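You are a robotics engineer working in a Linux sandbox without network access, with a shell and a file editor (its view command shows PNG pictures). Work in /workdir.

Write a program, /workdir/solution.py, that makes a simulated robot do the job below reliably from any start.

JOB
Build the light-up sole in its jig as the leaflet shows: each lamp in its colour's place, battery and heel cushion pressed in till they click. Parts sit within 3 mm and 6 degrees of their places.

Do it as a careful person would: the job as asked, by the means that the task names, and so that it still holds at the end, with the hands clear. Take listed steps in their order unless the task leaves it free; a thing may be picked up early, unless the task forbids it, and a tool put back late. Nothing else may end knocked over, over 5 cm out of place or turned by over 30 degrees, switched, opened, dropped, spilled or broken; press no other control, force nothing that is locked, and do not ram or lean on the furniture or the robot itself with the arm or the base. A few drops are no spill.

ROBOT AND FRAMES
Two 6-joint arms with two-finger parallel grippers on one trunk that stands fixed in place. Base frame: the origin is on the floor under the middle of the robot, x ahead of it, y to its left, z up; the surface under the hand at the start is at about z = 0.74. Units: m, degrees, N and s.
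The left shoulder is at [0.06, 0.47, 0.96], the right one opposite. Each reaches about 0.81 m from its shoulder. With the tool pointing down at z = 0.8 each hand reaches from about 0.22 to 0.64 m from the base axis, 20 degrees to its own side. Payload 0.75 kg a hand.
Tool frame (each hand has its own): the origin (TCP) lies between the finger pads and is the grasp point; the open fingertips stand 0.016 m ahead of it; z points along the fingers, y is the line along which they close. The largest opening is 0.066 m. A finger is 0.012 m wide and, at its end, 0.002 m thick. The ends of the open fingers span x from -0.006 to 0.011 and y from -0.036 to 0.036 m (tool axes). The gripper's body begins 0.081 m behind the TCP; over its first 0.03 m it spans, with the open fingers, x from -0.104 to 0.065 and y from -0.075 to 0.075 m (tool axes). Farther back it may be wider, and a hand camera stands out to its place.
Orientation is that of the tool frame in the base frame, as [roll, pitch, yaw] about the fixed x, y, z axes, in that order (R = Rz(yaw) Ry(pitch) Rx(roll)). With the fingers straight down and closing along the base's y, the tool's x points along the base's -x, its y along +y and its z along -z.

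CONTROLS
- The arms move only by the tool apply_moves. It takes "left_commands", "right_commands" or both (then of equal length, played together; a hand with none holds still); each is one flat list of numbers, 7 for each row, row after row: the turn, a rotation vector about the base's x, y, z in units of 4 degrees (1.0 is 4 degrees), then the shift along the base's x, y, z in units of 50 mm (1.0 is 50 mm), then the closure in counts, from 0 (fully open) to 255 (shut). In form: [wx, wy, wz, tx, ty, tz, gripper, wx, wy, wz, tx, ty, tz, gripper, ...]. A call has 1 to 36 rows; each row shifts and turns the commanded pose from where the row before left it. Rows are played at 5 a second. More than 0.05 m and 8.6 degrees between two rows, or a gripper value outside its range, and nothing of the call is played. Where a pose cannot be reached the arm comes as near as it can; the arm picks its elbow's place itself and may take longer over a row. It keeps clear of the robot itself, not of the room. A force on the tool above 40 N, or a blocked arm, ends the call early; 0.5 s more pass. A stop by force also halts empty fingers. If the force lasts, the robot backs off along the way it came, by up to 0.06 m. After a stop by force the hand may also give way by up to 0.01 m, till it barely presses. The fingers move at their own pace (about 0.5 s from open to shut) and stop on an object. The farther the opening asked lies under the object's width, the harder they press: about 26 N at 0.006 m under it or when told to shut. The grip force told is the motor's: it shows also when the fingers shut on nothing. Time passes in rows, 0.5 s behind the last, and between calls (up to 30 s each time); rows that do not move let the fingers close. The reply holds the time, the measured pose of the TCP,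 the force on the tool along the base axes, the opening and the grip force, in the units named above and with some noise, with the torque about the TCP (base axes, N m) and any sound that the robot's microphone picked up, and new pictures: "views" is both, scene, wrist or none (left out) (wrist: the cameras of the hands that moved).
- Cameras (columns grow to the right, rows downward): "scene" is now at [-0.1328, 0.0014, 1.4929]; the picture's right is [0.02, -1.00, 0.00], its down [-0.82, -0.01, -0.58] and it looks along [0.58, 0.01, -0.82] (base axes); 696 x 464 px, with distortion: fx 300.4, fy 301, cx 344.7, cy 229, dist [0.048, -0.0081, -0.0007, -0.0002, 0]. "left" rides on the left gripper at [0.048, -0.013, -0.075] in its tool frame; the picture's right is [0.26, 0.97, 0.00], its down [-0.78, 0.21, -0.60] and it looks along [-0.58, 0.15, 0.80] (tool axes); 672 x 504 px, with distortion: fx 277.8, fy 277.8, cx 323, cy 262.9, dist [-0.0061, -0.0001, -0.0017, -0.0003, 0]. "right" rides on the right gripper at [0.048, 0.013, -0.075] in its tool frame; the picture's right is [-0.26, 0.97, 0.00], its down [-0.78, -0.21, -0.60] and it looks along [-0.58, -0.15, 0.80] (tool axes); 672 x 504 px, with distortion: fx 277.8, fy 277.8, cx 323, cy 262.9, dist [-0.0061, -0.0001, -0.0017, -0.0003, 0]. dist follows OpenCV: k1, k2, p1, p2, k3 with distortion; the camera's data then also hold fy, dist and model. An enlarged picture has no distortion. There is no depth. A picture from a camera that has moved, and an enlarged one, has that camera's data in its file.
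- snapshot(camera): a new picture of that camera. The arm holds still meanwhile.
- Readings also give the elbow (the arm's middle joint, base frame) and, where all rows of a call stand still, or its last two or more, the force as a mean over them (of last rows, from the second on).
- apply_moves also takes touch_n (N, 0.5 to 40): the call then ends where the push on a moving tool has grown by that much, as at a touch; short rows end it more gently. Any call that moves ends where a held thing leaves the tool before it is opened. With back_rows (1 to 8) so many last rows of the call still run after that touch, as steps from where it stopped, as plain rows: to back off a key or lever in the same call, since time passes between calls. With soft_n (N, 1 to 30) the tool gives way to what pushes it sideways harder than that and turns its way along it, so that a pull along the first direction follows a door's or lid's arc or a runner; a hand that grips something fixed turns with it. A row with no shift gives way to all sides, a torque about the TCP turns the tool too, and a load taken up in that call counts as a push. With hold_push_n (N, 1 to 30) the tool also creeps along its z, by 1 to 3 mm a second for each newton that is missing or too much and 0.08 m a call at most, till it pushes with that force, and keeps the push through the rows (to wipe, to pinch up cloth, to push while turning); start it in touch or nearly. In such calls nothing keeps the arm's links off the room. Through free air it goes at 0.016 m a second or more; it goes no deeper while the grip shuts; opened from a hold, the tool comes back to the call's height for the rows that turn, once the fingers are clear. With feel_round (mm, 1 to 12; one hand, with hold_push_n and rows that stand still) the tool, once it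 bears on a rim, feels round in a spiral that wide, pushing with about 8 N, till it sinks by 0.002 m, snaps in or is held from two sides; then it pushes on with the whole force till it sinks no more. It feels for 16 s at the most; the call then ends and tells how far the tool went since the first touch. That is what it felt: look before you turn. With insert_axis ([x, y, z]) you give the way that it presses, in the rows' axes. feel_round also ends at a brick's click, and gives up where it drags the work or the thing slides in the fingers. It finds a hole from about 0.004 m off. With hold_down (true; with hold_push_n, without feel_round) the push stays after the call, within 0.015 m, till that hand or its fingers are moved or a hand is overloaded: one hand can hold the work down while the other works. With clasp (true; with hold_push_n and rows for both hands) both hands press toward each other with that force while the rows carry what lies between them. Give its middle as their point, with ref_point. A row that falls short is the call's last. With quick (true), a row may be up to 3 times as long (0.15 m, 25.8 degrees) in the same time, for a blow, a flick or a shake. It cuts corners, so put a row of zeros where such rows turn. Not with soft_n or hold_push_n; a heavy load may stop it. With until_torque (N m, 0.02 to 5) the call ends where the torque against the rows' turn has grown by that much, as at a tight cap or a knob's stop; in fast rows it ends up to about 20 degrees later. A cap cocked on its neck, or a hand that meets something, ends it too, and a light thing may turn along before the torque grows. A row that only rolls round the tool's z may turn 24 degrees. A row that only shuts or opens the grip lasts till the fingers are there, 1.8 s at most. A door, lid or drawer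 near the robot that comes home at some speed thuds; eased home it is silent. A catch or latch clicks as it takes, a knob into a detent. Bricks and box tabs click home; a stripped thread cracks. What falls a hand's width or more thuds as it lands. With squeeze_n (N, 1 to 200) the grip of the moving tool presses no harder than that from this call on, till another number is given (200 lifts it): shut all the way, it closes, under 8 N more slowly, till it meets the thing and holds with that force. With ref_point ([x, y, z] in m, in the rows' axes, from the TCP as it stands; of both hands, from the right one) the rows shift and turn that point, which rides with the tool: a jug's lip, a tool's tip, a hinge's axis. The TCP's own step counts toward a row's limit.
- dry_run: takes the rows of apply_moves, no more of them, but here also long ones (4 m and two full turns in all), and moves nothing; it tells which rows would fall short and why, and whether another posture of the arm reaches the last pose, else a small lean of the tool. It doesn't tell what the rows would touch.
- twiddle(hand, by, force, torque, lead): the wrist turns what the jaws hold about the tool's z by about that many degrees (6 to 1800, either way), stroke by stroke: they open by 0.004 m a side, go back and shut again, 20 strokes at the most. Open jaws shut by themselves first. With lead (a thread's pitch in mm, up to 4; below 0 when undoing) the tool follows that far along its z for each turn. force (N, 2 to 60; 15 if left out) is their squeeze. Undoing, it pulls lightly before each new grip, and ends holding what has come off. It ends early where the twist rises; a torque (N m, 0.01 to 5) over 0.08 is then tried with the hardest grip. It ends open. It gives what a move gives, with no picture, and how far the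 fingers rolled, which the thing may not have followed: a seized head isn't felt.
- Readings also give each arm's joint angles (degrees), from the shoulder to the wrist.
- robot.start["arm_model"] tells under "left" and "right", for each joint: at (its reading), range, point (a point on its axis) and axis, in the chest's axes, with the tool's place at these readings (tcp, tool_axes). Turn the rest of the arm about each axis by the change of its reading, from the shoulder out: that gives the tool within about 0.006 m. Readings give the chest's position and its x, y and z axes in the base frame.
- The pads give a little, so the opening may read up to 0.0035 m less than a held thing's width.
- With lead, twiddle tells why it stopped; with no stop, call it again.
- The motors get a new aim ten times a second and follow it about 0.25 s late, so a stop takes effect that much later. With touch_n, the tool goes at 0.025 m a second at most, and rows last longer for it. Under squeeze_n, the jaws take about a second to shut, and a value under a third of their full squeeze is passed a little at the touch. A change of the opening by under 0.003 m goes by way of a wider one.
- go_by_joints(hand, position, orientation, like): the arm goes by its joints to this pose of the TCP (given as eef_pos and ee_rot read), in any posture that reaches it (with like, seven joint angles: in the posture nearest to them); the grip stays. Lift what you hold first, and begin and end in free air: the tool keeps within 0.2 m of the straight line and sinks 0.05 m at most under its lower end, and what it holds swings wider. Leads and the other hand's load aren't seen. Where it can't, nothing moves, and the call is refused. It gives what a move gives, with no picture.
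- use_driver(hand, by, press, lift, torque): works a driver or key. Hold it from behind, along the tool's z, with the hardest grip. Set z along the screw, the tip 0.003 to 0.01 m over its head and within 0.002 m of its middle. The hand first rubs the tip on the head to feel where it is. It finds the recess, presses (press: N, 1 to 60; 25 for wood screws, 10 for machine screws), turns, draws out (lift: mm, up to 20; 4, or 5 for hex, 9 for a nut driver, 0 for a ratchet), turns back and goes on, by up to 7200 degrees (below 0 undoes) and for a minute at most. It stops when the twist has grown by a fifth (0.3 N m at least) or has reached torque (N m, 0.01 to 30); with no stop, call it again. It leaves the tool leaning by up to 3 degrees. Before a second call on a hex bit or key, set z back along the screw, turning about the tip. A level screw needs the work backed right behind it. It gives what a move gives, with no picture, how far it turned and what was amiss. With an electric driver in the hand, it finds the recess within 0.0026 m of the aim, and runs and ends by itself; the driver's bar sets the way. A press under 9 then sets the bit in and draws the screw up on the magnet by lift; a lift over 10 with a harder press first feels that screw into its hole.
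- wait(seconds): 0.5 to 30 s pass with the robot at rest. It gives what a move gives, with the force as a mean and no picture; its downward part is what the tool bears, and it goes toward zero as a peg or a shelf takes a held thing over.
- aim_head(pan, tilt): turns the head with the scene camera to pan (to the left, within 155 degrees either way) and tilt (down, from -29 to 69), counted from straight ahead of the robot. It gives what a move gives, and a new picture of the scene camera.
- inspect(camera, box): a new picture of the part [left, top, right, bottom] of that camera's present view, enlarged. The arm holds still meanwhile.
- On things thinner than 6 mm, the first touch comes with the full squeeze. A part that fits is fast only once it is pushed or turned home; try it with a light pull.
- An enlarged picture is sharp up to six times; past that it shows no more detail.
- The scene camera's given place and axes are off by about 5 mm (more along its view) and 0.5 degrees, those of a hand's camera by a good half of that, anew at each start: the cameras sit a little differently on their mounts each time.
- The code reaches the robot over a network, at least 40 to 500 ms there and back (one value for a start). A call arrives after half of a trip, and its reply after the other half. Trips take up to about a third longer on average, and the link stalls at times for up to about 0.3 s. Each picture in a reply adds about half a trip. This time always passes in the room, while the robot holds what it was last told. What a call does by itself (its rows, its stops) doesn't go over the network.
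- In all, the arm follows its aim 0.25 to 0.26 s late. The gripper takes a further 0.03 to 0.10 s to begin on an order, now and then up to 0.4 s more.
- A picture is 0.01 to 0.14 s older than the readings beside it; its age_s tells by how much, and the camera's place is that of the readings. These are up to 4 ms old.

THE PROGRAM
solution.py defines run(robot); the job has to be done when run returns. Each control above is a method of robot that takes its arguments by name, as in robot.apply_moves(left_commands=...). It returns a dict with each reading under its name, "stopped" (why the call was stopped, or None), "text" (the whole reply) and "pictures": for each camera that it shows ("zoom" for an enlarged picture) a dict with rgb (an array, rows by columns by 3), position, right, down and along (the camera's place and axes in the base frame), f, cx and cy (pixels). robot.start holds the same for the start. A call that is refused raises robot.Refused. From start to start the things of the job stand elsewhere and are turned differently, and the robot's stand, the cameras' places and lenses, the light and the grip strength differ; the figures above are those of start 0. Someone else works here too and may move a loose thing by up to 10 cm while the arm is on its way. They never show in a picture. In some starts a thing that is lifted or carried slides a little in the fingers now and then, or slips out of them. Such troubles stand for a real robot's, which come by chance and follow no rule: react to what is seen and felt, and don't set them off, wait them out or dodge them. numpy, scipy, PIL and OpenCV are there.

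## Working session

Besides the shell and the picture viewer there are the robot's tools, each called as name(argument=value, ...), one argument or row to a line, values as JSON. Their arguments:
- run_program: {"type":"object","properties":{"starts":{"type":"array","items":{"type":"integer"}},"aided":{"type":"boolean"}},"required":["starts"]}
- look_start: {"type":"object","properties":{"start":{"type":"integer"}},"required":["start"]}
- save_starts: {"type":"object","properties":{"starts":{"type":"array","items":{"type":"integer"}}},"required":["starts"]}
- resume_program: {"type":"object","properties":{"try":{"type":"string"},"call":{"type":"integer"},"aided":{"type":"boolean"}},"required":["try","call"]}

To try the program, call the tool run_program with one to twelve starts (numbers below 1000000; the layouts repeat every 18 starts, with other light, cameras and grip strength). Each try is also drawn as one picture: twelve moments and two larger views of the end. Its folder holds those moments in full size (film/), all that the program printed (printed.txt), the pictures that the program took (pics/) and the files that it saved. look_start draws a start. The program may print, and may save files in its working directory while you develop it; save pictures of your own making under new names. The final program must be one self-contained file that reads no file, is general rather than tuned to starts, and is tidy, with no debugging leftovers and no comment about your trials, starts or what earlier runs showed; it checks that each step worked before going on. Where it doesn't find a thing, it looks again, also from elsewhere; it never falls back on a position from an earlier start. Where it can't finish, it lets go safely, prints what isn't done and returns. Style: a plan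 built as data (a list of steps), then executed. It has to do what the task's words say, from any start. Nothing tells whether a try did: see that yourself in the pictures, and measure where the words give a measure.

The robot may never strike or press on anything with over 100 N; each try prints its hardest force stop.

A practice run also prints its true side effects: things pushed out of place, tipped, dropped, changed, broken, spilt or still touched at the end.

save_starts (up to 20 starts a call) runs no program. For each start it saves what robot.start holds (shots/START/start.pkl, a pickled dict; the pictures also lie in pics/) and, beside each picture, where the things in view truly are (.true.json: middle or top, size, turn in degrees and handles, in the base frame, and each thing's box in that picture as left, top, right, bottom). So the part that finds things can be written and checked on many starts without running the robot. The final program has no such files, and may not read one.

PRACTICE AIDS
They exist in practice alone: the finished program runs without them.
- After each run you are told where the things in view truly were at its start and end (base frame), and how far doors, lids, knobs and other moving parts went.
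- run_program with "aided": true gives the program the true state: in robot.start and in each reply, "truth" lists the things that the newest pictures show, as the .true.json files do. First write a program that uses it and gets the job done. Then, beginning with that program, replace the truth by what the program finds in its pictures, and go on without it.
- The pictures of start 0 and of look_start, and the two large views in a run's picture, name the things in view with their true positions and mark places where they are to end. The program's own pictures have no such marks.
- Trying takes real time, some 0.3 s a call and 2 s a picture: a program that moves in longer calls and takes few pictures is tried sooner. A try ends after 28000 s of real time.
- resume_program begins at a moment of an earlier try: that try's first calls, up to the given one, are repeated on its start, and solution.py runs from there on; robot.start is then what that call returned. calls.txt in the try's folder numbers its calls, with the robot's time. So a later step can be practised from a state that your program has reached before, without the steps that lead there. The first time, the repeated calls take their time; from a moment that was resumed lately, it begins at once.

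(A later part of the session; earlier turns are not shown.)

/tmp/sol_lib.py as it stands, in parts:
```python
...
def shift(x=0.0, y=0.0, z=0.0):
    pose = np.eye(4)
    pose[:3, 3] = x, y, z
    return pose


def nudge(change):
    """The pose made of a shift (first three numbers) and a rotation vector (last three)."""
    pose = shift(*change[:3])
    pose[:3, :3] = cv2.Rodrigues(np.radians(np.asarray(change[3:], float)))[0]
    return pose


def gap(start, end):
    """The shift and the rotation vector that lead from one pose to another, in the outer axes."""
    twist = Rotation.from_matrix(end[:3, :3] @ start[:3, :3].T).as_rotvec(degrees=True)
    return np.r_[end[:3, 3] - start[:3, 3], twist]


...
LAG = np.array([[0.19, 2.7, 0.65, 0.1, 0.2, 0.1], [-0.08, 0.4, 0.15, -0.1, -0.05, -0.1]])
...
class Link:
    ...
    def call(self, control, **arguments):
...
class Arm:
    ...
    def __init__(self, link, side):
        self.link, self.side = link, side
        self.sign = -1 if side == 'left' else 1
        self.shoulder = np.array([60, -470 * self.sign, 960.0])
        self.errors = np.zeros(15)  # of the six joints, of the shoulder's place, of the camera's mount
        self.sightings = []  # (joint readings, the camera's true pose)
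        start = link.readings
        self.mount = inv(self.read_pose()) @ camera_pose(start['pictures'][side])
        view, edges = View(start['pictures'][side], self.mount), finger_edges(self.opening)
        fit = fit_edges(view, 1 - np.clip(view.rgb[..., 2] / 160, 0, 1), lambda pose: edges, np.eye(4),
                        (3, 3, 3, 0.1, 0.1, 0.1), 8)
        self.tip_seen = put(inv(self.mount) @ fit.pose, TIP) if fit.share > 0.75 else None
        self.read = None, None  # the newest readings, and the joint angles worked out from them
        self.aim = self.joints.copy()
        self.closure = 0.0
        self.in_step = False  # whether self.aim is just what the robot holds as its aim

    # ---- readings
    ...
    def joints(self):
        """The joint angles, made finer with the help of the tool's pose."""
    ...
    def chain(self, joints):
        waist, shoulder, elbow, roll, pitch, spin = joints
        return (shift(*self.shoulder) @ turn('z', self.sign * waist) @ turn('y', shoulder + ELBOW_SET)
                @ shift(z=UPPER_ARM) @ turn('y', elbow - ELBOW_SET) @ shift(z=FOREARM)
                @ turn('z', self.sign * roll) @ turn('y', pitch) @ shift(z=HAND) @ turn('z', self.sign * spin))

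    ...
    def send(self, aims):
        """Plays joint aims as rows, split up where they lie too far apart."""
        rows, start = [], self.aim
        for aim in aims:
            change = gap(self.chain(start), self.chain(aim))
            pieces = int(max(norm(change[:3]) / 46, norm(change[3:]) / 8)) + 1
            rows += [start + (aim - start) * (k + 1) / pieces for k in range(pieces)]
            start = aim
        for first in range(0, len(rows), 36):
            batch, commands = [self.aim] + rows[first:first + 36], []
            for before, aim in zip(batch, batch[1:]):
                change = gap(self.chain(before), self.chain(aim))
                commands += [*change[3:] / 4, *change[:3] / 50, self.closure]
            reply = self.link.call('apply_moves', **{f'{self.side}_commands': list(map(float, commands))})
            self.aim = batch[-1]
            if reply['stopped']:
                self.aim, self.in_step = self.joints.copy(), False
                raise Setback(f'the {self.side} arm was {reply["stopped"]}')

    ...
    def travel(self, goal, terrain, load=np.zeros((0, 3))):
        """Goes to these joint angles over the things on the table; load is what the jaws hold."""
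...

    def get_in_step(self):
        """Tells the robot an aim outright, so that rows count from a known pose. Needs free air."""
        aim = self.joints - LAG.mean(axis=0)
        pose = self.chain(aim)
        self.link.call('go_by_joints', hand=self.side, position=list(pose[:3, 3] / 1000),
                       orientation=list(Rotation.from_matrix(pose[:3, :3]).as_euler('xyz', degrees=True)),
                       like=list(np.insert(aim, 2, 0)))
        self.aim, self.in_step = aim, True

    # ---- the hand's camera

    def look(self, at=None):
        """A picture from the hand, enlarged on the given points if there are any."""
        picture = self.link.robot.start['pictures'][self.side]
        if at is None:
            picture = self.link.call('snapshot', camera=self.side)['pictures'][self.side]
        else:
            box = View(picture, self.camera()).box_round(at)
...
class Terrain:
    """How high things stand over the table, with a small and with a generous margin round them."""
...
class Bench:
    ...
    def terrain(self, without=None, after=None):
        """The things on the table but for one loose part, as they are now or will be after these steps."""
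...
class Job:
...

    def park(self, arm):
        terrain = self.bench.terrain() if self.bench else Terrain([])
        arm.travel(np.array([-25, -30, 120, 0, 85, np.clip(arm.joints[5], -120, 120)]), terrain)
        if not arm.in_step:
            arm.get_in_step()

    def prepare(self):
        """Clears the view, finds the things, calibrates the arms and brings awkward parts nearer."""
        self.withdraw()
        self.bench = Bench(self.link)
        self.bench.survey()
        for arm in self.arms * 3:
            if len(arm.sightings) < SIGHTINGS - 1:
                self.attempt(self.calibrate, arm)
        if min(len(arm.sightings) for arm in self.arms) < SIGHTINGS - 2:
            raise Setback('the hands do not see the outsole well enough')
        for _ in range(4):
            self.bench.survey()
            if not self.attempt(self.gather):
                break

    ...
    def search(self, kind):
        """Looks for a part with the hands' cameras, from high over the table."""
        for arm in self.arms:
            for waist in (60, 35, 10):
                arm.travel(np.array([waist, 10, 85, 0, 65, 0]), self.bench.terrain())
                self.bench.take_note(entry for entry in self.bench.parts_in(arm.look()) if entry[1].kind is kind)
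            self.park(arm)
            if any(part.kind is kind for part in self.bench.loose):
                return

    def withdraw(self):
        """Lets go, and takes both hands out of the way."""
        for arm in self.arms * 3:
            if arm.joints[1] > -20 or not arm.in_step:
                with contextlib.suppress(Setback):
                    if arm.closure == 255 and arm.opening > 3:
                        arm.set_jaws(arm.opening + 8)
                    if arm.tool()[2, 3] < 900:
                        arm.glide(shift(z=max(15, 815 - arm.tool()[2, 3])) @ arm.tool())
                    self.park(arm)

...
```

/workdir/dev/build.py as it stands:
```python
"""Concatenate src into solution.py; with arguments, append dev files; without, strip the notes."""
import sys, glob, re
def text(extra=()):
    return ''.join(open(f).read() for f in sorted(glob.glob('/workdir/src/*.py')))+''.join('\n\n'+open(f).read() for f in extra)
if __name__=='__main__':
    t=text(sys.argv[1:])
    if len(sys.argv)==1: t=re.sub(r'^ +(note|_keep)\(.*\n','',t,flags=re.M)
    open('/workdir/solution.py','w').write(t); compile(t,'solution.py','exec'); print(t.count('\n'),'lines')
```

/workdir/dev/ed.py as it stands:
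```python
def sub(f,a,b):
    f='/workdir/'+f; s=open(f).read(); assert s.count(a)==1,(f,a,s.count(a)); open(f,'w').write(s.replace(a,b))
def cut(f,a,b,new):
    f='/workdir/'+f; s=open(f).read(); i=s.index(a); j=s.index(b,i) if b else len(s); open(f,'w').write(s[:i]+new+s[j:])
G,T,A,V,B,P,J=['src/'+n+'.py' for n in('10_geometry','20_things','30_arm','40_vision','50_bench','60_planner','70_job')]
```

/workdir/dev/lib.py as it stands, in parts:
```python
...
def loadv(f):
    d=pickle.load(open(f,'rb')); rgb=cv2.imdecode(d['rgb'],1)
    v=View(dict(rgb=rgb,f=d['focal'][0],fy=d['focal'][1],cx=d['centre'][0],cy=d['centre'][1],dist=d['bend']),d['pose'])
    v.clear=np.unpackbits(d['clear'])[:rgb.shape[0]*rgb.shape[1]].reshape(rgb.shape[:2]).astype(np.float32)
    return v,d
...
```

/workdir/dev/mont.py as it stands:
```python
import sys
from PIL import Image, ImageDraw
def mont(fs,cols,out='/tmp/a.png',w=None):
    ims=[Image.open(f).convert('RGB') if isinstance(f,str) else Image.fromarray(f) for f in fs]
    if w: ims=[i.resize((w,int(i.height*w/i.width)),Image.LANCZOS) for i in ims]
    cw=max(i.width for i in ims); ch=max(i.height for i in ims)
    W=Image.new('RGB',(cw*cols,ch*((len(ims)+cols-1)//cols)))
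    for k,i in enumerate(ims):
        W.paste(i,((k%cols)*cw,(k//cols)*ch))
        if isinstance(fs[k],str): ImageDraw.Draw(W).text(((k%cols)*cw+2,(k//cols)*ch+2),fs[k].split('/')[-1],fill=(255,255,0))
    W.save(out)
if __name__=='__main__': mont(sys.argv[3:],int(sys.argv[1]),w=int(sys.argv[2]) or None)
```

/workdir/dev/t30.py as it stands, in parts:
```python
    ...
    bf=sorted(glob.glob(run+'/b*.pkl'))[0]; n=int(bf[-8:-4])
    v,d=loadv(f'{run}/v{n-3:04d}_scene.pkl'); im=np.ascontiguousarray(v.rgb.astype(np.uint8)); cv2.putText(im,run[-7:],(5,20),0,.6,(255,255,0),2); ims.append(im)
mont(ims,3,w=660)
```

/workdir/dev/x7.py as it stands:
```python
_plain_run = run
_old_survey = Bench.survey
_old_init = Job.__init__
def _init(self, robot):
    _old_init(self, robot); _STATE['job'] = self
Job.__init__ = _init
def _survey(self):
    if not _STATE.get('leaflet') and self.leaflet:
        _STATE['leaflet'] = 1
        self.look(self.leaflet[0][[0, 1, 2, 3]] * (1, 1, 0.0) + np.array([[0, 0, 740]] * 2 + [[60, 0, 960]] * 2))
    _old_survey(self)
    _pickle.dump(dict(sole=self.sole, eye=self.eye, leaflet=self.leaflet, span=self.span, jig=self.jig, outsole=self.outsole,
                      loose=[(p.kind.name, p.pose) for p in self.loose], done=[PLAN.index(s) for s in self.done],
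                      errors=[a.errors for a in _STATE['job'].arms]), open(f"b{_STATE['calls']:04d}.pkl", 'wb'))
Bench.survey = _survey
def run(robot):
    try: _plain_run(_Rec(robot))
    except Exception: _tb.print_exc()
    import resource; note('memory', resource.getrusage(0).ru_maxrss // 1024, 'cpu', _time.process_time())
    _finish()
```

```bash
cd /workdir/dev; cat > t44.py <<'EOF'
from lib import *
def drift(run,side):
    L=pickle.load(open(f'{run}/log.pkl','rb')); pose=None; out=[]; rows=0
    for n,name,k,r in L:
        if name=='go_by_joints' and k['hand']==side:
            pose=shift(*np.array(k['position'])*1e3); pose[:3,:3]=Rotation.from_euler('xyz',k['orientation'],degrees=True).as_matrix()
        elif name=='apply_moves' and side+'_commands' in k and pose is not None:
            for row in np.reshape(k[side+'_commands'],(-1,7)):
                p=pose[:3,3]+row[3:6]*50; pose=nudge(np.r_[0,0,0,row[:3]*4])@pose; pose[:3,3]=p; rows+=1
        else: continue
        if r[side+'_joint angles'][1]<-25:
            m=shift(*1000*np.array(r[side+'_eef_pos'])); m[:3,:3]=Rotation.from_euler('xyz',r[side+'_ee_rot'],degrees=True).as_matrix()
            out.append((n,name,rows,round(r['t']),gap(pose,m)))
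    return out
for o in drift('/workdir/runs/'+sys.argv[1],sys.argv[2]): print(*o)
EOF
python3 t44.py 031_start105 left;  python3 t44.py 031_start110 left; grep -n go_by ../runs/031_start105/calls.txt | cut -c1-100; head -8 ../runs/031_start105/calls.txt | cut -c1-100
```

```text
2 go_by_joints 0 6 [ 0.71  0.79 -7.64 -0.71  1.59  0.01]
27 apply_moves 183 64 [-0.9   0.02 -2.56 -0.12  0.26  0.05]
80 apply_moves 361 203 [ 0.8   0.12 -0.16  0.13  0.26 -0.1 ]
109 apply_moves 490 248 [-1.4   0.22 -2.66 -0.02  0.27 -0.08]
145 apply_moves 642 303 [-1.3  -0.08 -1.66 -0.04 -0.02 -0.1 ]
174 apply_moves 773 349 [-1.6  -0.98  0.74 -0.23 -0.   -0.2 ]
188 apply_moves 892 382 [-1.7   0.52 -1.96  0.12  0.28  0.08]
218 apply_moves 1027 430 [-1.6   1.12 -1.56  0.23  0.37 -0.12]
254 apply_moves 1193 488 [-1.3   3.32  0.34  0.23  0.37 -0.32]
285 apply_moves 1334 537 [-0.2   3.62 -1.56  0.03  0.39 -0.22]
319 apply_moves 1493 592 [-1.7   1.92 -1.56  0.24  0.47 -0.31]
351 apply_moves 1633 642 [-1.7   3.72 -0.36 -0.17  0.55 -0.41]
380 apply_moves 1765 687 [-0.9   4.62  1.04  0.14  0.48 -0.41]
450 apply_moves 1972 809 [-1.8   5.32 -0.36 -0.51  0.89 -0.42]
486 apply_moves 2088 856 [-1.2   2.52 -1.56 -0.61  1.07 -0.65]
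517 apply_moves 2246 910 [-1.6   3.72  0.34 -0.18 -0.29 -0.51]
530 apply_moves 2356 940 [-1.7   4.82 -0.86  0.15  0.68 -0.5 ]
2 go_by_joints 0 7 [ 1.    0.27 -6.92 -0.71  1.48 -0.05]
27 apply_moves 229 78 [-0.7   0.42  0.54 -0.01  0.14 -0.07]
84 apply_moves 358 226 [-0.7   0.42  1.24 -0.03  0.03 -0.1 ]
115 apply_moves 498 280 [-1.3  -0.18 -0.36 -0.15  0.18 -0.14]
145 apply_moves 664 339 [-1.1   1.72  0.14  0.02  0.29  0.08]
173 apply_moves 795 389 [-1.9  -0.18  1.64  0.    0.04  0.27]
188 apply_moves 928 429 [-3.2   1.02  2.84  0.    0.09  0.16]
218 apply_moves 1079 485 [-1.7   0.32  1.14  0.09 -0.02  0.16]
247 apply_moves 1222 538 [-2.6   0.32  0.44  0.1   0.08  0.06]
277 apply_moves 1372 594 [-2.6   1.02  0.54  0.11  0.18  0.17]
310 apply_moves 1518 651 [-2.1   2.92  1.84  0.25  0.2   0.18]
343 apply_moves 1684 713 [-3.    4.32  0.24 -0.03  0.17  0.1 ]
378 apply_moves 1843 775 [-4.4   3.42  0.94  0.31 -0.    0.24]
437 apply_moves 2020 890 [-2.8   3.22  2.74  0.17 -0.33  0.09]
469 apply_moves 2193 951 [-2.2   4.52  1.24  0.01  0.56  0.12]
483 apply_moves 2283 981 [-3.8   5.02  2.14  0.13  0.48  0.39]
2:2 6.2 s go_by_joints
4:4 13.0 s go_by_joints
1 5.2 s apply_moves
2 6.2 s go_by_joints
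3 12.1 s apply_moves
4 13.0 s go_by_joints
5 14.2 s aim_head
6 14.6 s inspect
7 15.0 s inspect
8 15.4 s inspect
```

```bash
cd /workdir; python3 - <<'EOF'
import sys; sys.path.insert(0,'dev')
from ed import *
sub(A,"""        self.in_step = False  # whether self.aim is just what the robot holds as its aim
""","""        self.parked = False
""")
sub(A,"""        rows, start = [], self.aim
        for aim in aims:""","""        rows, start, self.parked = [], self.aim, False
        for aim in aims:""")
sub(A,"self.aim, self.in_step = self.joints.copy(), False","self.aim = self.joints.copy()")
cut(A,"    def get_in_step(self):","    # ---- the hand's camera",'''    def park(self, terrain):
        """Goes out of the way, and there tells the robot its aim outright: that drifts from row to row."""
        self.travel(np.array([-25, -30, 120, 0, 85, np.clip(self.joints[5], -120, 120)]), terrain)
        aim = self.joints - LAG.mean(axis=0)
        pose = self.chain(aim)
        self.link.call('go_by_joints', hand=self.side, position=list(pose[:3, 3] / 1000),
                       orientation=list(Rotation.from_matrix(pose[:3, :3]).as_euler('xyz', degrees=True)),
                       like=list(np.insert(aim, 2, 0)))
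        self.aim, self.parked = aim, True

''')
cut(J,"    def park(self, arm):","    def prepare(self):","")
sub(J,"            self.park(arm)\n            if any(","            arm.park(self.bench.terrain())\n            if any(")
sub(J,"if arm.joints[1] > -20 or not arm.in_step:","if not arm.parked:")
sub(J,"                    self.park(arm)\n","                    arm.park(self.bench.terrain() if self.bench else Terrain([]))\n")
EOF
grep -n "in_step\|\.park(" src/*.py dev/hook.py dev/x7.py; cd dev; cat > t45.py <<'EOF'
from lib import *
ims=[]
for run in sorted(glob.glob('/workdir/runs/03[01]*')):
    b=sorted(glob.glob(run+'/b*.pkl'))[0]; n=int(b[-8:-4]); v,d=loadv(f'{run}/v{n-3:04d}_scene.pkl'); im=v.rgb.astype(np.uint8).copy()
    cv2.putText(im,run[-8:],(5,30),0,1,(255,255,0),2); ims.append(im)
mont(ims[:20],4,w=480)
EOF
python3 t45.py
```

```text
src/70_job.py:295:            arm.park(self.bench.terrain())
src/70_job.py:308:                    arm.park(self.bench.terrain() if self.bench else Terrain([]))
```

View /tmp/a.png

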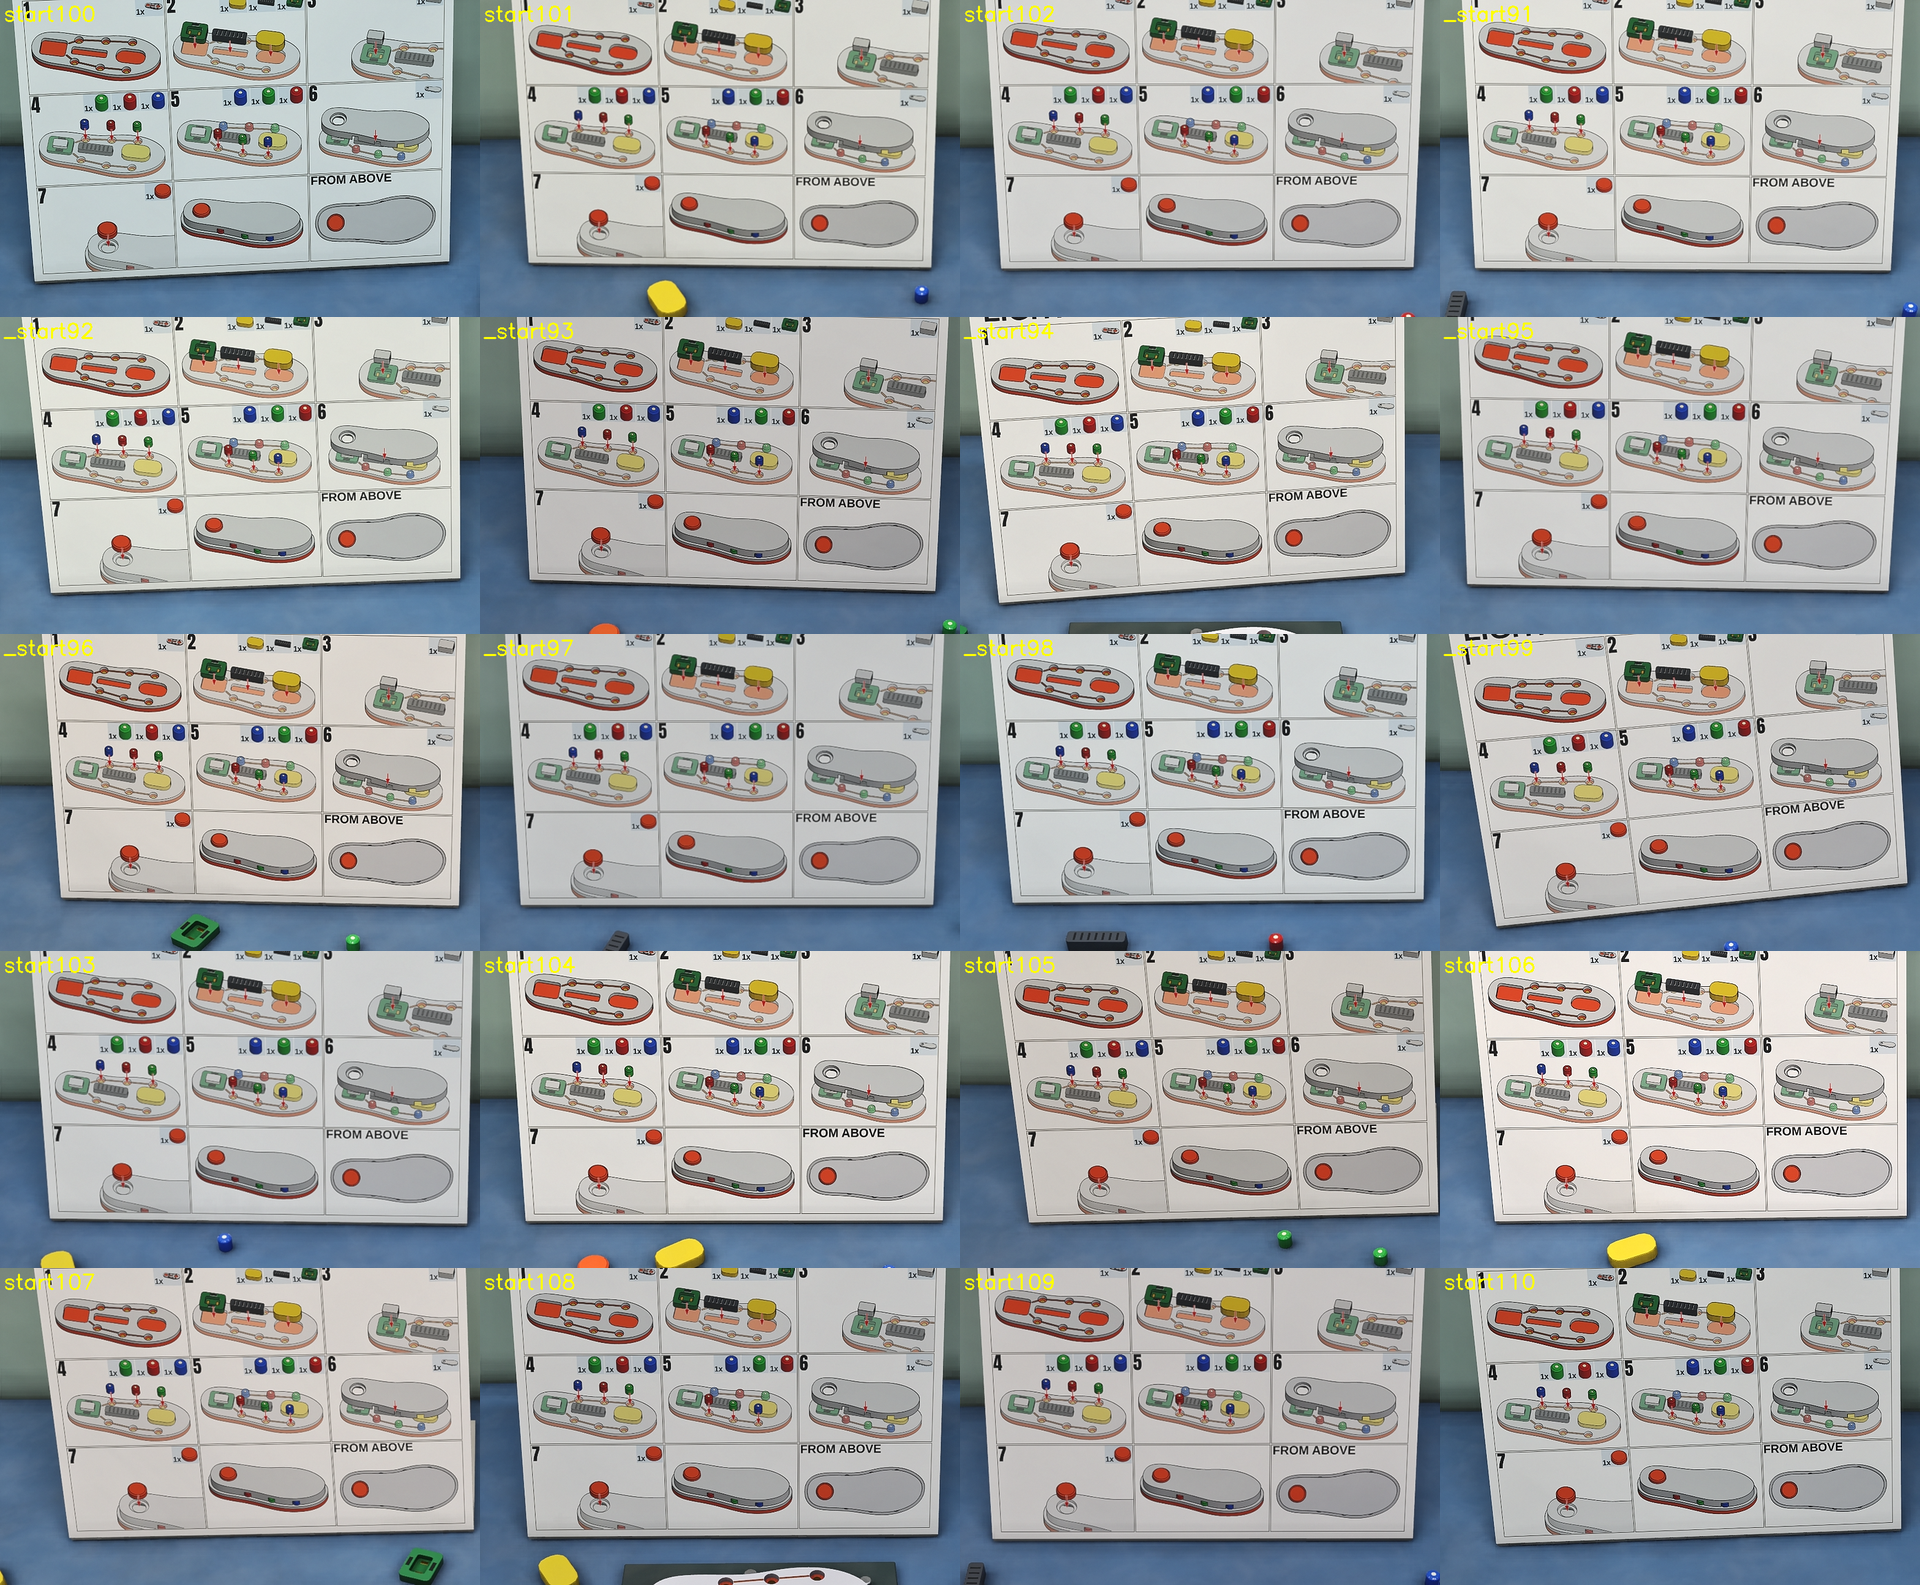

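```bash
cd /workdir; python3 dev/build.py dev/hook.py dev/x7.py
```

```text
1695 lines
```

run_program(
  starts=[115,116,117,118,119,120,121,122,123,124,125,126],
)

```text
start 115: the program ran to its end; ended at 914 s after 501 calls; force stops 0; side effects: none; picture: runs/032_start115/film.png
truly, at the start (base frame, m): flasher module middle [0.355, 0.316, 0.745], turned -156.0 degrees; sole stiffener middle [0.654, 0.147, 0.747], turned 160.0 degrees; forefoot pad middle [0.53, 0.414, 0.747], turned 82.0 degrees; lamp capsule middle [0.453, -0.041, 0.747], turned 99.0 degrees; lamp capsule middle [0.357, -0.245, 0.747], turned -130.0 degrees; lamp capsule middle [0.403, 0.056, 0.747], turned -10.0 degrees; lamp capsule middle [0.458, 0.083, 0.747], turned -89.0 degrees; lamp capsule middle [0.401, 0.017, 0.747], turned 105.0 degrees; lamp capsule middle [0.699, -0.207, 0.747], turned -99.0 degrees; midsole middle [0.543, -0.382, 0.748], turned -179.0 degrees; flasher battery middle [0.396, 0.253, 0.745], turned -109.0 degrees; heel cushion middle [0.526, 0.209, 0.745], turned -50.0 degrees; outsole middle [0.555, 0.03, 0.755], turned -90.0 degrees
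truly, at the end (base frame, m): flasher module middle [0.555, 0.101, 0.761], turned -90.0 degrees; sole stiffener middle [0.553, 0.04, 0.763], turned 90.0 degrees; lamp capsule middle [0.525, -0.026, 0.763], turned -29.0 degrees; lamp capsule middle [0.577, 0.062, 0.763], turned -79.0 degrees; lamp capsule middle [0.529, 0.062, 0.763], turned 115.0 degrees; lamp capsule middle [0.523, 0.018, 0.763], turned -72.0 degrees; midsole middle [0.554, 0.03, 0.77], turned -89.0 degrees; flasher battery middle [0.555, 0.101, 0.766], turned -90.0 degrees; heel cushion middle [0.554, 0.101, 0.78], turned -69.0 degrees
The sole is built.

start 116: the program ran to its end; ended at 922 s after 511 calls; force stops 0; side effects: none; picture: runs/032_start116/film.png
truly, at the start (base frame, m): flasher module middle [0.584, 0.233, 0.745], turned -11.0 degrees; sole stiffener middle [0.638, 0.247, 0.747], turned 89.0 degrees; forefoot pad middle [0.439, 0.154, 0.747], turned 161.0 degrees; lamp capsule middle [0.635, 0.071, 0.747], turned -128.0 degrees; lamp capsule middle [0.329, 0.043, 0.747], turned 136.0 degrees; lamp capsule middle [0.522, -0.187, 0.747], turned 94.0 degrees; lamp capsule middle [0.445, 0.045, 0.747], turned 30.0 degrees; lamp capsule middle [0.553, -0.221, 0.747], turned 139.0 degrees; lamp capsule middle [0.401, -0.044, 0.747], turned 23.0 degrees; midsole middle [0.702, -0.304, 0.748], turned 97.0 degrees; flasher battery middle [0.582, 0.391, 0.745], turned -85.0 degrees; heel cushion middle [0.42, 0.331, 0.745], turned -172.0 degrees; outsole middle [0.555, 0.03, 0.755], turned -90.0 degrees
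truly, at the end (base frame, m): flasher module middle [0.554, 0.101, 0.761], turned -89.0 degrees; sole stiffener middle [0.553, 0.041, 0.763], turned 90.0 degrees; forefoot pad middle [0.556, -0.029, 0.763], turned 90.0 degrees; lamp capsule middle [0.581, 0.018, 0.763], turned -126.0 degrees; lamp capsule middle [0.523, 0.018, 0.763], turned 148.0 degrees; lamp capsule middle [0.525, -0.026, 0.763], turned 94.0 degrees; lamp capsule middle [0.577, 0.062, 0.763], turned 52.0 degrees; lamp capsule middle [0.529, 0.062, 0.763], turned -161.0 degrees; lamp capsule middle [0.586, -0.026, 0.763], turned 25.0 degrees; midsole middle [0.555, 0.03, 0.77], turned -89.0 degrees; heel cushion middle [0.555, 0.101, 0.78], turned 179.0 degrees
The sole is built.

start 117: the program ran to its end; ended at 873 s after 521 calls; force stops 0; side effects: none; picture: runs/032_start117/film.png
truly, at the start (base frame, m): flasher module middle [0.517, 0.337, 0.745], turned -86.0 degrees; sole stiffener middle [0.386, 0.316, 0.747], turned -22.0 degrees; forefoot pad middle [0.623, 0.559, 0.747], turned 6.0 degrees; lamp capsule middle [0.485, -0.252, 0.747], turned 65.0 degrees; lamp capsule middle [0.456, 0.08, 0.747], turned 25.0 degrees; lamp capsule middle [0.585, -0.024, 0.747], turned -81.0 degrees; lamp capsule middle [0.635, 0.091, 0.747], turned -78.0 degrees; lamp capsule middle [0.428, 0.19, 0.747], turned -25.0 degrees; lamp capsule middle [0.402, -0.148, 0.747], turned 103.0 degrees; midsole middle [0.649, -0.262, 0.748], turned 85.0 degrees; flasher battery middle [0.448, 0.377, 0.745], turned -133.0 degrees; heel cushion middle [0.395, 0.489, 0.745], turned 150.0 degrees; outsole middle [0.555, 0.13, 0.755], turned -90.0 degrees; leaflet middle [0.798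, 0.137, 0.873], turned -81.0 degrees
truly, at the end (base frame, m): flasher module middle [0.554, 0.201, 0.761], turned -89.0 degrees; sole stiffener middle [0.553, 0.141, 0.763], turned 91.0 degrees; forefoot pad middle [0.556, 0.072, 0.763], turned -89.0 degrees; lamp capsule middle [0.529, 0.162, 0.763], turned 105.0 degrees; lamp capsule middle [0.586, 0.074, 0.763], turned 45.0 degrees; lamp capsule middle [0.525, 0.074, 0.763], turned -33.0 degrees; lamp capsule middle [0.576, 0.163, 0.763], turned -70.0 degrees; lamp capsule middle [0.581, 0.119, 0.763], turned -26.0 degrees; lamp capsule middle [0.524, 0.118, 0.763], turned 102.0 degrees; midsole middle [0.554, 0.131, 0.77], turned -90.0 degrees; flasher battery middle [0.554, 0.201, 0.766], turned -88.0 degrees; heel cushion middle [0.555, 0.202, 0.78], turned 81.0 degrees
The sole is built.

start 118: the program ran to its end; ended at 884 s after 514 calls; force stops 0; side effects: none; picture: runs/032_start118/film.png
truly, at the start (base frame, m): flasher module middle [0.457, 0.099, 0.745], turned -142.0 degrees; sole stiffener middle [0.386, -0.013, 0.747], turned -112.0 degrees; forefoot pad middle [0.609, 0.157, 0.747], turned -41.0 degrees; lamp capsule middle [0.438, -0.157, 0.747], turned 65.0 degrees; lamp capsule middle [0.459, -0.003, 0.747], turned 104.0 degrees; lamp capsule middle [0.568, -0.415, 0.747], turned 150.0 degrees; lamp capsule middle [0.428, -0.093, 0.747], turned -51.0 degrees; lamp capsule middle [0.441, -0.302, 0.747], turned -1.0 degrees; lamp capsule middle [0.311, -0.335, 0.747], turned 97.0 degrees; midsole middle [0.607, -0.3, 0.748], turned -2.0 degrees; flasher battery middle [0.543, 0.113, 0.745], turned -63.0 degrees; heel cushion middle [0.433, 0.193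, 0.745], turned 91.0 degrees; outsole middle [0.555, -0.07, 0.755], turned -90.0 degrees
truly, at the end (base frame, m): flasher module middle [0.554, 0.0, 0.761], turned -90.0 degrees; sole stiffener middle [0.553, -0.06, 0.763], turned -89.0 degrees; forefoot pad middle [0.555, -0.129, 0.763], turned -90.0 degrees; lamp capsule middle [0.581, -0.082, 0.763], turned 66.0 degrees; lamp capsule middle [0.586, -0.126, 0.763], turned 84.0 degrees; lamp capsule middle [0.524, -0.127, 0.763], turned 178.0 degrees; lamp capsule middle [0.576, -0.038, 0.763], turned -40.0 degrees; lamp capsule middle [0.529, -0.039, 0.763], turned 30.0 degrees; lamp capsule middle [0.523, -0.083, 0.763], turned 114.0 degrees; midsole middle [0.554, -0.069, 0.77], turned -89.0 degrees; flasher battery middle [0.554, 0.0, 0.766], turned -89.0 degrees; heel cushion middle [0.554, 0.002, 0.78], turned 61.0 degrees
The sole is built.

start 119: the program ran to its end; ended at 900 s after 493 calls; force stops 0; side effects: none; picture: runs/032_start119/film.png
truly, at the start (base frame, m): flasher module middle [0.547, 0.231, 0.745], turned 154.0 degrees; sole stiffener middle [0.371, -0.056, 0.747], turned -26.0 degrees; forefoot pad middle [0.657, 0.164, 0.747], turned -150.0 degrees; lamp capsule middle [0.376, -0.103, 0.747], turned -60.0 degrees; lamp capsule middle [0.486, -0.22, 0.747], turned 119.0 degrees; lamp capsule middle [0.664, -0.092, 0.747], turned 176.0 degrees; lamp capsule middle [0.514, -0.266, 0.747], turned -133.0 degrees; lamp capsule middle [0.455, -0.06, 0.747], turned -128.0 degrees; lamp capsule middle [0.536, -0.218, 0.747], turned 77.0 degrees; midsole middle [0.671, -0.322, 0.748], turned 113.0 degrees; flasher battery middle [0.452, 0.183, 0.745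], turned -64.0 degrees; heel cushion middle [0.304, 0.074, 0.745], turned 118.0 degrees; outsole middle [0.555, -0.02, 0.755], turned -90.0 degrees
truly, at the end (base frame, m): flasher module middle [0.554, 0.05, 0.761], turned 90.0 degrees; sole stiffener middle [0.554, -0.01, 0.763], turned 90.0 degrees; forefoot pad middle [0.556, -0.079, 0.763], turned 90.0 degrees; lamp capsule middle [0.529, 0.011, 0.763], turned -38.0 degrees; lamp capsule middle [0.523, -0.033, 0.763], turned 130.0 degrees; lamp capsule middle [0.524, -0.077, 0.763], turned 137.0 degrees; midsole middle [0.555, -0.02, 0.77], turned -90.0 degrees; flasher battery middle [0.554, 0.05, 0.766], turned -90.0 degrees; heel cushion middle [0.555, 0.051, 0.78], turned 138.0 degrees
The sole is built.

start 120: the program ran to its end; ended at 815 s after 481 calls; force stops 0; side effects: none; picture: runs/032_start120/film.png
truly, at the start (base frame, m): flasher module middle [0.392, 0.011, 0.745], turned 134.0 degrees; sole stiffener middle [0.427, -0.104, 0.747], turned -134.0 degrees; forefoot pad middle [0.535, 0.2, 0.747], turned 70.0 degrees; lamp capsule middle [0.307, -0.188, 0.747], turned -176.0 degrees; lamp capsule middle [0.291, -0.14, 0.747], turned 30.0 degrees; lamp capsule middle [0.354, -0.179, 0.747], turned 66.0 degrees; lamp capsule middle [0.406, -0.175, 0.747], turned 77.0 degrees; lamp capsule middle [0.646, -0.165, 0.747], turned 62.0 degrees; lamp capsule middle [0.626, -0.263, 0.747], turned 27.0 degrees; midsole middle [0.516, -0.308, 0.748], turned 119.0 degrees; flasher battery middle [0.612, 0.275, 0.745], turned -65.0 degrees; heel cushion middle [0.375, 0.195, 0.745], turned -99.0 degrees; outsole middle [0.555, -0.02, 0.755], turned -90.0 degrees
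truly, at the end (base frame, m): flasher module middle [0.554, 0.05, 0.761], turned 90.0 degrees; sole stiffener middle [0.553, -0.01, 0.763], turned -90.0 degrees; forefoot pad middle [0.556, -0.078, 0.763], turned 90.0 degrees; lamp capsule middle [0.529, 0.012, 0.763], turned -125.0 degrees; lamp capsule middle [0.523, -0.032, 0.763], turned 48.0 degrees; lamp capsule middle [0.525, -0.077, 0.763], turned 77.0 degrees; lamp capsule middle [0.576, 0.012, 0.763], turned 120.0 degrees; midsole middle [0.555, -0.02, 0.77], turned -90.0 degrees; heel cushion middle [0.555, 0.051, 0.78], turned -108.0 degrees
The sole is built.

start 121: the program ran to its end; ended at 986 s after 520 calls; force stops 0; side effects: none; picture: runs/032_start121/film.png
truly, at the start (base frame, m): flasher module middle [0.341, 0.285, 0.745], turned -97.0 degrees; sole stiffener middle [0.49, 0.31, 0.747], turned 67.0 degrees; forefoot pad middle [0.657, 0.348, 0.747], turned 22.0 degrees; lamp capsule middle [0.434, 0.047, 0.747], turned -154.0 degrees; lamp capsule middle [0.615, -0.063, 0.747], turned 17.0 degrees; lamp capsule middle [0.41, 0.002, 0.747], turned -44.0 degrees; lamp capsule middle [0.7, 0.194, 0.747], turned 140.0 degrees; lamp capsule middle [0.386, 0.055, 0.747], turned -180.0 degrees; lamp capsule middle [0.536, -0.081, 0.747], turned -172.0 degrees; midsole middle [0.574, -0.269, 0.748], turned -143.0 degrees; flasher battery middle [0.53, 0.492, 0.745], turned -104.0 degrees; heel cushion middle [0.461, 0.163, 0.745], turned -55.0 degrees; outsole middle [0.555, 0.13, 0.755], turned -90.0 degrees
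truly, at the end (base frame, m): flasher module middle [0.554, 0.201, 0.761], turned -89.0 degrees; sole stiffener middle [0.553, 0.14, 0.763], turned 91.0 degrees; forefoot pad middle [0.556, 0.071, 0.763], turned -90.0 degrees; lamp capsule middle [0.581, 0.118, 0.763], turned -134.0 degrees; lamp capsule middle [0.523, 0.117, 0.763], turned 8.0 degrees; lamp capsule middle [0.576, 0.162, 0.763], turned -25.0 degrees; lamp capsule middle [0.525, 0.073, 0.763], turned 147.0 degrees; lamp capsule middle [0.529, 0.161, 0.763], turned -159.0 degrees; midsole middle [0.554, 0.129, 0.77], turned -89.0 degrees; heel cushion middle [0.553, 0.2, 0.78], turned -34.0 degrees
The sole is built.

start 122: the program ran to its end; ended at 852 s after 514 calls; force stops 0; side effects: none; picture: runs/032_start122/film.png
truly, at the start (base frame, m): flasher module middle [0.559, 0.358, 0.745], turned -104.0 degrees; sole stiffener middle [0.391, 0.033, 0.747], turned 162.0 degrees; forefoot pad middle [0.672, 0.13, 0.747], turned 123.0 degrees; lamp capsule middle [0.399, -0.206, 0.747], turned -115.0 degrees; lamp capsule middle [0.457, -0.257, 0.747], turned 175.0 degrees; lamp capsule middle [0.648, -0.072, 0.747], turned 148.0 degrees; lamp capsule middle [0.503, -0.229, 0.747], turned 89.0 degrees; lamp capsule middle [0.426, -0.037, 0.747], turned 168.0 degrees; lamp capsule middle [0.574, -0.319, 0.747], turned -17.0 degrees; midsole middle [0.747, -0.295, 0.748], turned -11.0 degrees; flasher battery middle [0.489, 0.32, 0.745], turned -57.0 degrees; heel cushion middle [0.659, 0.212, 0.745], turned 172.0 degrees; outsole middle [0.555, 0.03, 0.755], turned -90.0 degrees
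truly, at the end (base frame, m): sole stiffener middle [0.553, 0.041, 0.763], turned 91.0 degrees; forefoot pad middle [0.556, -0.028, 0.763], turned 91.0 degrees; lamp capsule middle [0.529, 0.062, 0.763], turned -45.0 degrees; lamp capsule middle [0.523, 0.018, 0.763], turned 177.0 degrees; lamp capsule middle [0.525, -0.026, 0.763], turned 128.0 degrees; lamp capsule middle [0.576, 0.063, 0.763], turned 142.0 degrees; lamp capsule middle [0.581, 0.019, 0.763], turned 177.0 degrees; midsole middle [0.553, 0.03, 0.77], turned -89.0 degrees; heel cushion middle [0.552, 0.101, 0.78], turned 163.0 degrees
The sole is built.

start 123: the program ran to its end; ended at 1087 s after 569 calls; force stops 0; side effects: none; picture: runs/032_start123/film.png
truly, at the start (base frame, m): flasher module middle [0.439, 0.112, 0.745], turned -7.0 degrees; sole stiffener middle [0.474, 0.4, 0.747], turned -40.0 degrees; forefoot pad middle [0.427, 0.249, 0.747], turned -153.0 degrees; lamp capsule middle [0.348, -0.005, 0.747], turned 160.0 degrees; lamp capsule middle [0.672, 0.199, 0.747], turned 24.0 degrees; lamp capsule middle [0.329, 0.175, 0.747], turned -7.0 degrees; lamp capsule middle [0.383, 0.11, 0.747], turned -174.0 degrees; lamp capsule middle [0.401, -0.032, 0.747], turned 20.0 degrees; lamp capsule middle [0.647, 0.1, 0.747], turned -53.0 degrees; midsole middle [0.674, -0.166, 0.748], turned 28.0 degrees; flasher battery middle [0.558, 0.529, 0.745], turned -86.0 degrees; heel cushion middle [0.332, 0.411, 0.745], turned 39.0 degrees; outsole middle [0.555, 0.23, 0.755], turned -90.0 degrees
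truly, at the end (base frame, m): flasher module middle [0.555, 0.302, 0.761], turned 90.0 degrees; sole stiffener middle [0.554, 0.242, 0.763], turned -91.0 degrees; forefoot pad middle [0.555, 0.173, 0.763], turned -90.0 degrees; lamp capsule middle [0.53, 0.263, 0.763], turned -167.0 degrees; lamp capsule middle [0.586, 0.175, 0.763], turned 26.0 degrees; lamp capsule middle [0.525, 0.175, 0.763], turned -56.0 degrees; lamp capsule middle [0.577, 0.263, 0.763], turned -144.0 degrees; lamp capsule middle [0.581, 0.219, 0.763], turned 53.0 degrees; lamp capsule middle [0.523, 0.219, 0.763], turned -12.0 degrees; midsole middle [0.554, 0.231, 0.77], turned -89.0 degrees; heel cushion middle [0.554, 0.302, 0.78], turned -18.0 degrees
Looking again: the left arm was stopped in row 9 (left hand): the held thing left the tool; the commanded pose is now the measured one.
Putting the blue lamp back: the blue lamp does not go in.
The sole is built.

start 124: the program ran to its end; ended at 949 s after 524 calls; force stops 0; side effects: none; picture: runs/032_start124/film.png
truly, at the start (base frame, m): flasher module middle [0.456, 0.129, 0.745], turned -72.0 degrees; sole stiffener middle [0.377, 0.099, 0.747], turned 145.0 degrees; forefoot pad middle [0.678, 0.231, 0.747], turned -64.0 degrees; lamp capsule middle [0.459, 0.077, 0.747], turned -88.0 degrees; lamp capsule middle [0.427, 0.205, 0.747], turned 109.0 degrees; lamp capsule middle [0.434, -0.083, 0.747], turned -156.0 degrees; lamp capsule middle [0.349, 0.17, 0.747], turned 38.0 degrees; lamp capsule middle [0.616, -0.052, 0.747], turned -148.0 degrees; lamp capsule middle [0.601, -0.156, 0.747], turned 14.0 degrees; midsole middle [0.499, -0.29, 0.748], turned -124.0 degrees; flasher battery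 middle [0.422, 0.407, 0.745], turned -97.0 degrees; heel cushion middle [0.488, 0.443, 0.745], turned -92.0 degrees; outsole middle [0.555, 0.13, 0.755], turned -90.0 degrees; leaflet middle [0.825, 0.171, 0.873], turned -89.0 degrees
truly, at the end (base frame, m): flasher module middle [0.555, 0.201, 0.761], turned -90.0 degrees; sole stiffener middle [0.553, 0.141, 0.763], turned -90.0 degrees; forefoot pad middle [0.555, 0.072, 0.763], turned -90.0 degrees; lamp capsule middle [0.581, 0.118, 0.763], turned -71.0 degrees; lamp capsule middle [0.585, 0.074, 0.763], turned 99.0 degrees; lamp capsule middle [0.524, 0.074, 0.763], turned -126.0 degrees; lamp capsule middle [0.529, 0.162, 0.763], turned -99.0 degrees; lamp capsule middle [0.524, 0.118, 0.763], turned 42.0 degrees; midsole middle [0.554, 0.129, 0.77], turned -90.0 degrees; flasher battery middle [0.555, 0.201, 0.766], turned -90.0 degrees; heel cushion middle [0.554, 0.2, 0.78], turned -142.0 degrees
Putting the midsole back: the midsole has slid in the fingers.
The sole is built.

start 125: the program ran to its end; ended at 927 s after 504 calls; force stops 0; side effects: none; picture: runs/032_start125/film.png
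truly, at the start (base frame, m): flasher module middle [0.651, 0.117, 0.745], turned 161.0 degrees; sole stiffener middle [0.333, 0.322, 0.747], turned -59.0 degrees; forefoot pad middle [0.631, 0.549, 0.747], turned 36.0 degrees; lamp capsule middle [0.618, -0.054, 0.747], turned 126.0 degrees; lamp capsule middle [0.442, -0.004, 0.747], turned -82.0 degrees; lamp capsule middle [0.583, -0.08, 0.747], turned -75.0 degrees; lamp capsule middle [0.397, 0.19, 0.747], turned 63.0 degrees; lamp capsule middle [0.435, 0.05, 0.747], turned 124.0 degrees; lamp capsule middle [0.285, -0.041, 0.747], turned -160.0 degrees; midsole middle [0.573, -0.224, 0.748], turned -164.0 degrees; flasher battery middle [0.466, 0.38, 0.745], turned -65.0 degrees; heel cushion middle [0.525, 0.372, 0.745], turned 23.0 degrees; outsole middle [0.555, 0.13, 0.755], turned -90.0 degrees; leaflet middle [0.796, 0.279, 0.873], turned -88.0 degrees
truly, at the end (base frame, m): sole stiffener middle [0.553, 0.141, 0.763], turned 90.0 degrees; lamp capsule middle [0.529, 0.162, 0.763], turned 174.0 degrees; lamp capsule middle [0.584, 0.073, 0.766], turned -50.0 degrees; lamp capsule middle [0.524, 0.074, 0.764], turned -47.0 degrees; lamp capsule middle [0.576, 0.162, 0.763], turned 62.0 degrees; lamp capsule middle [0.581, 0.118, 0.763], turned 142.0 degrees; lamp capsule middle [0.523, 0.118, 0.763], turned -142.0 degrees; midsole middle [0.553, 0.13, 0.772], turned -91.0 degrees; flasher battery middle [0.554, 0.201, 0.766], turned -90.0 degrees; heel cushion middle [0.554, 0.201, 0.78], turned 17.0 degrees
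The sole is built.

start 126: the program ran to its end; ended at 885 s after 484 calls; force stops 0; side effects: none; picture: runs/032_start126/film.png
truly, at the start (base frame, m): flasher module middle [0.403, 0.099, 0.745], turned 72.0 degrees; sole stiffener middle [0.588, 0.345, 0.747], turned 167.0 degrees; forefoot pad middle [0.655, 0.228, 0.747], turned -148.0 degrees; lamp capsule middle [0.352, -0.193, 0.747], turned 78.0 degrees; lamp capsule middle [0.499, 0.051, 0.747], turned 55.0 degrees; lamp capsule middle [0.535, -0.239, 0.747], turned 109.0 degrees; lamp capsule middle [0.408, -0.029, 0.747], turned 159.0 degrees; lamp capsule middle [0.459, -0.009, 0.747], turned -132.0 degrees; lamp capsule middle [0.444, -0.084, 0.747], turned -163.0 degrees; midsole middle [0.61, -0.269, 0.748], turned -93.0 degrees; flasher battery middle [0.526, 0.207, 0.745], turned -64.0 degrees; heel cushion middle [0.482, 0.104, 0.745], turned -2.0 degrees; outsole middle [0.605, 0.03, 0.755], turned -90.0 degrees
truly, at the end (base frame, m): flasher module middle [0.603, 0.1, 0.761], turned 91.0 degrees; sole stiffener middle [0.604, 0.04, 0.763], turned 91.0 degrees; forefoot pad middle [0.606, -0.029, 0.763], turned -89.0 degrees; lamp capsule middle [0.579, 0.061, 0.763], turned 127.0 degrees; lamp capsule middle [0.637, -0.026, 0.763], turned 55.0 degrees; lamp capsule middle [0.576, -0.028, 0.763], turned 158.0 degrees; lamp capsule middle [0.626, 0.061, 0.763], turned 170.0 degrees; lamp capsule middle [0.632, 0.018, 0.763], turned -143.0 degrees; lamp capsule middle [0.573, 0.016, 0.763], turned -144.0 degrees; midsole middle [0.604, 0.03, 0.77], turned -88.0 degrees; flasher battery middle [0.603, 0.1, 0.766], turned -89.0 degrees; heel cushion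 middle [0.602, 0.101, 0.78], turned -2.0 degrees
The sole is built.
```

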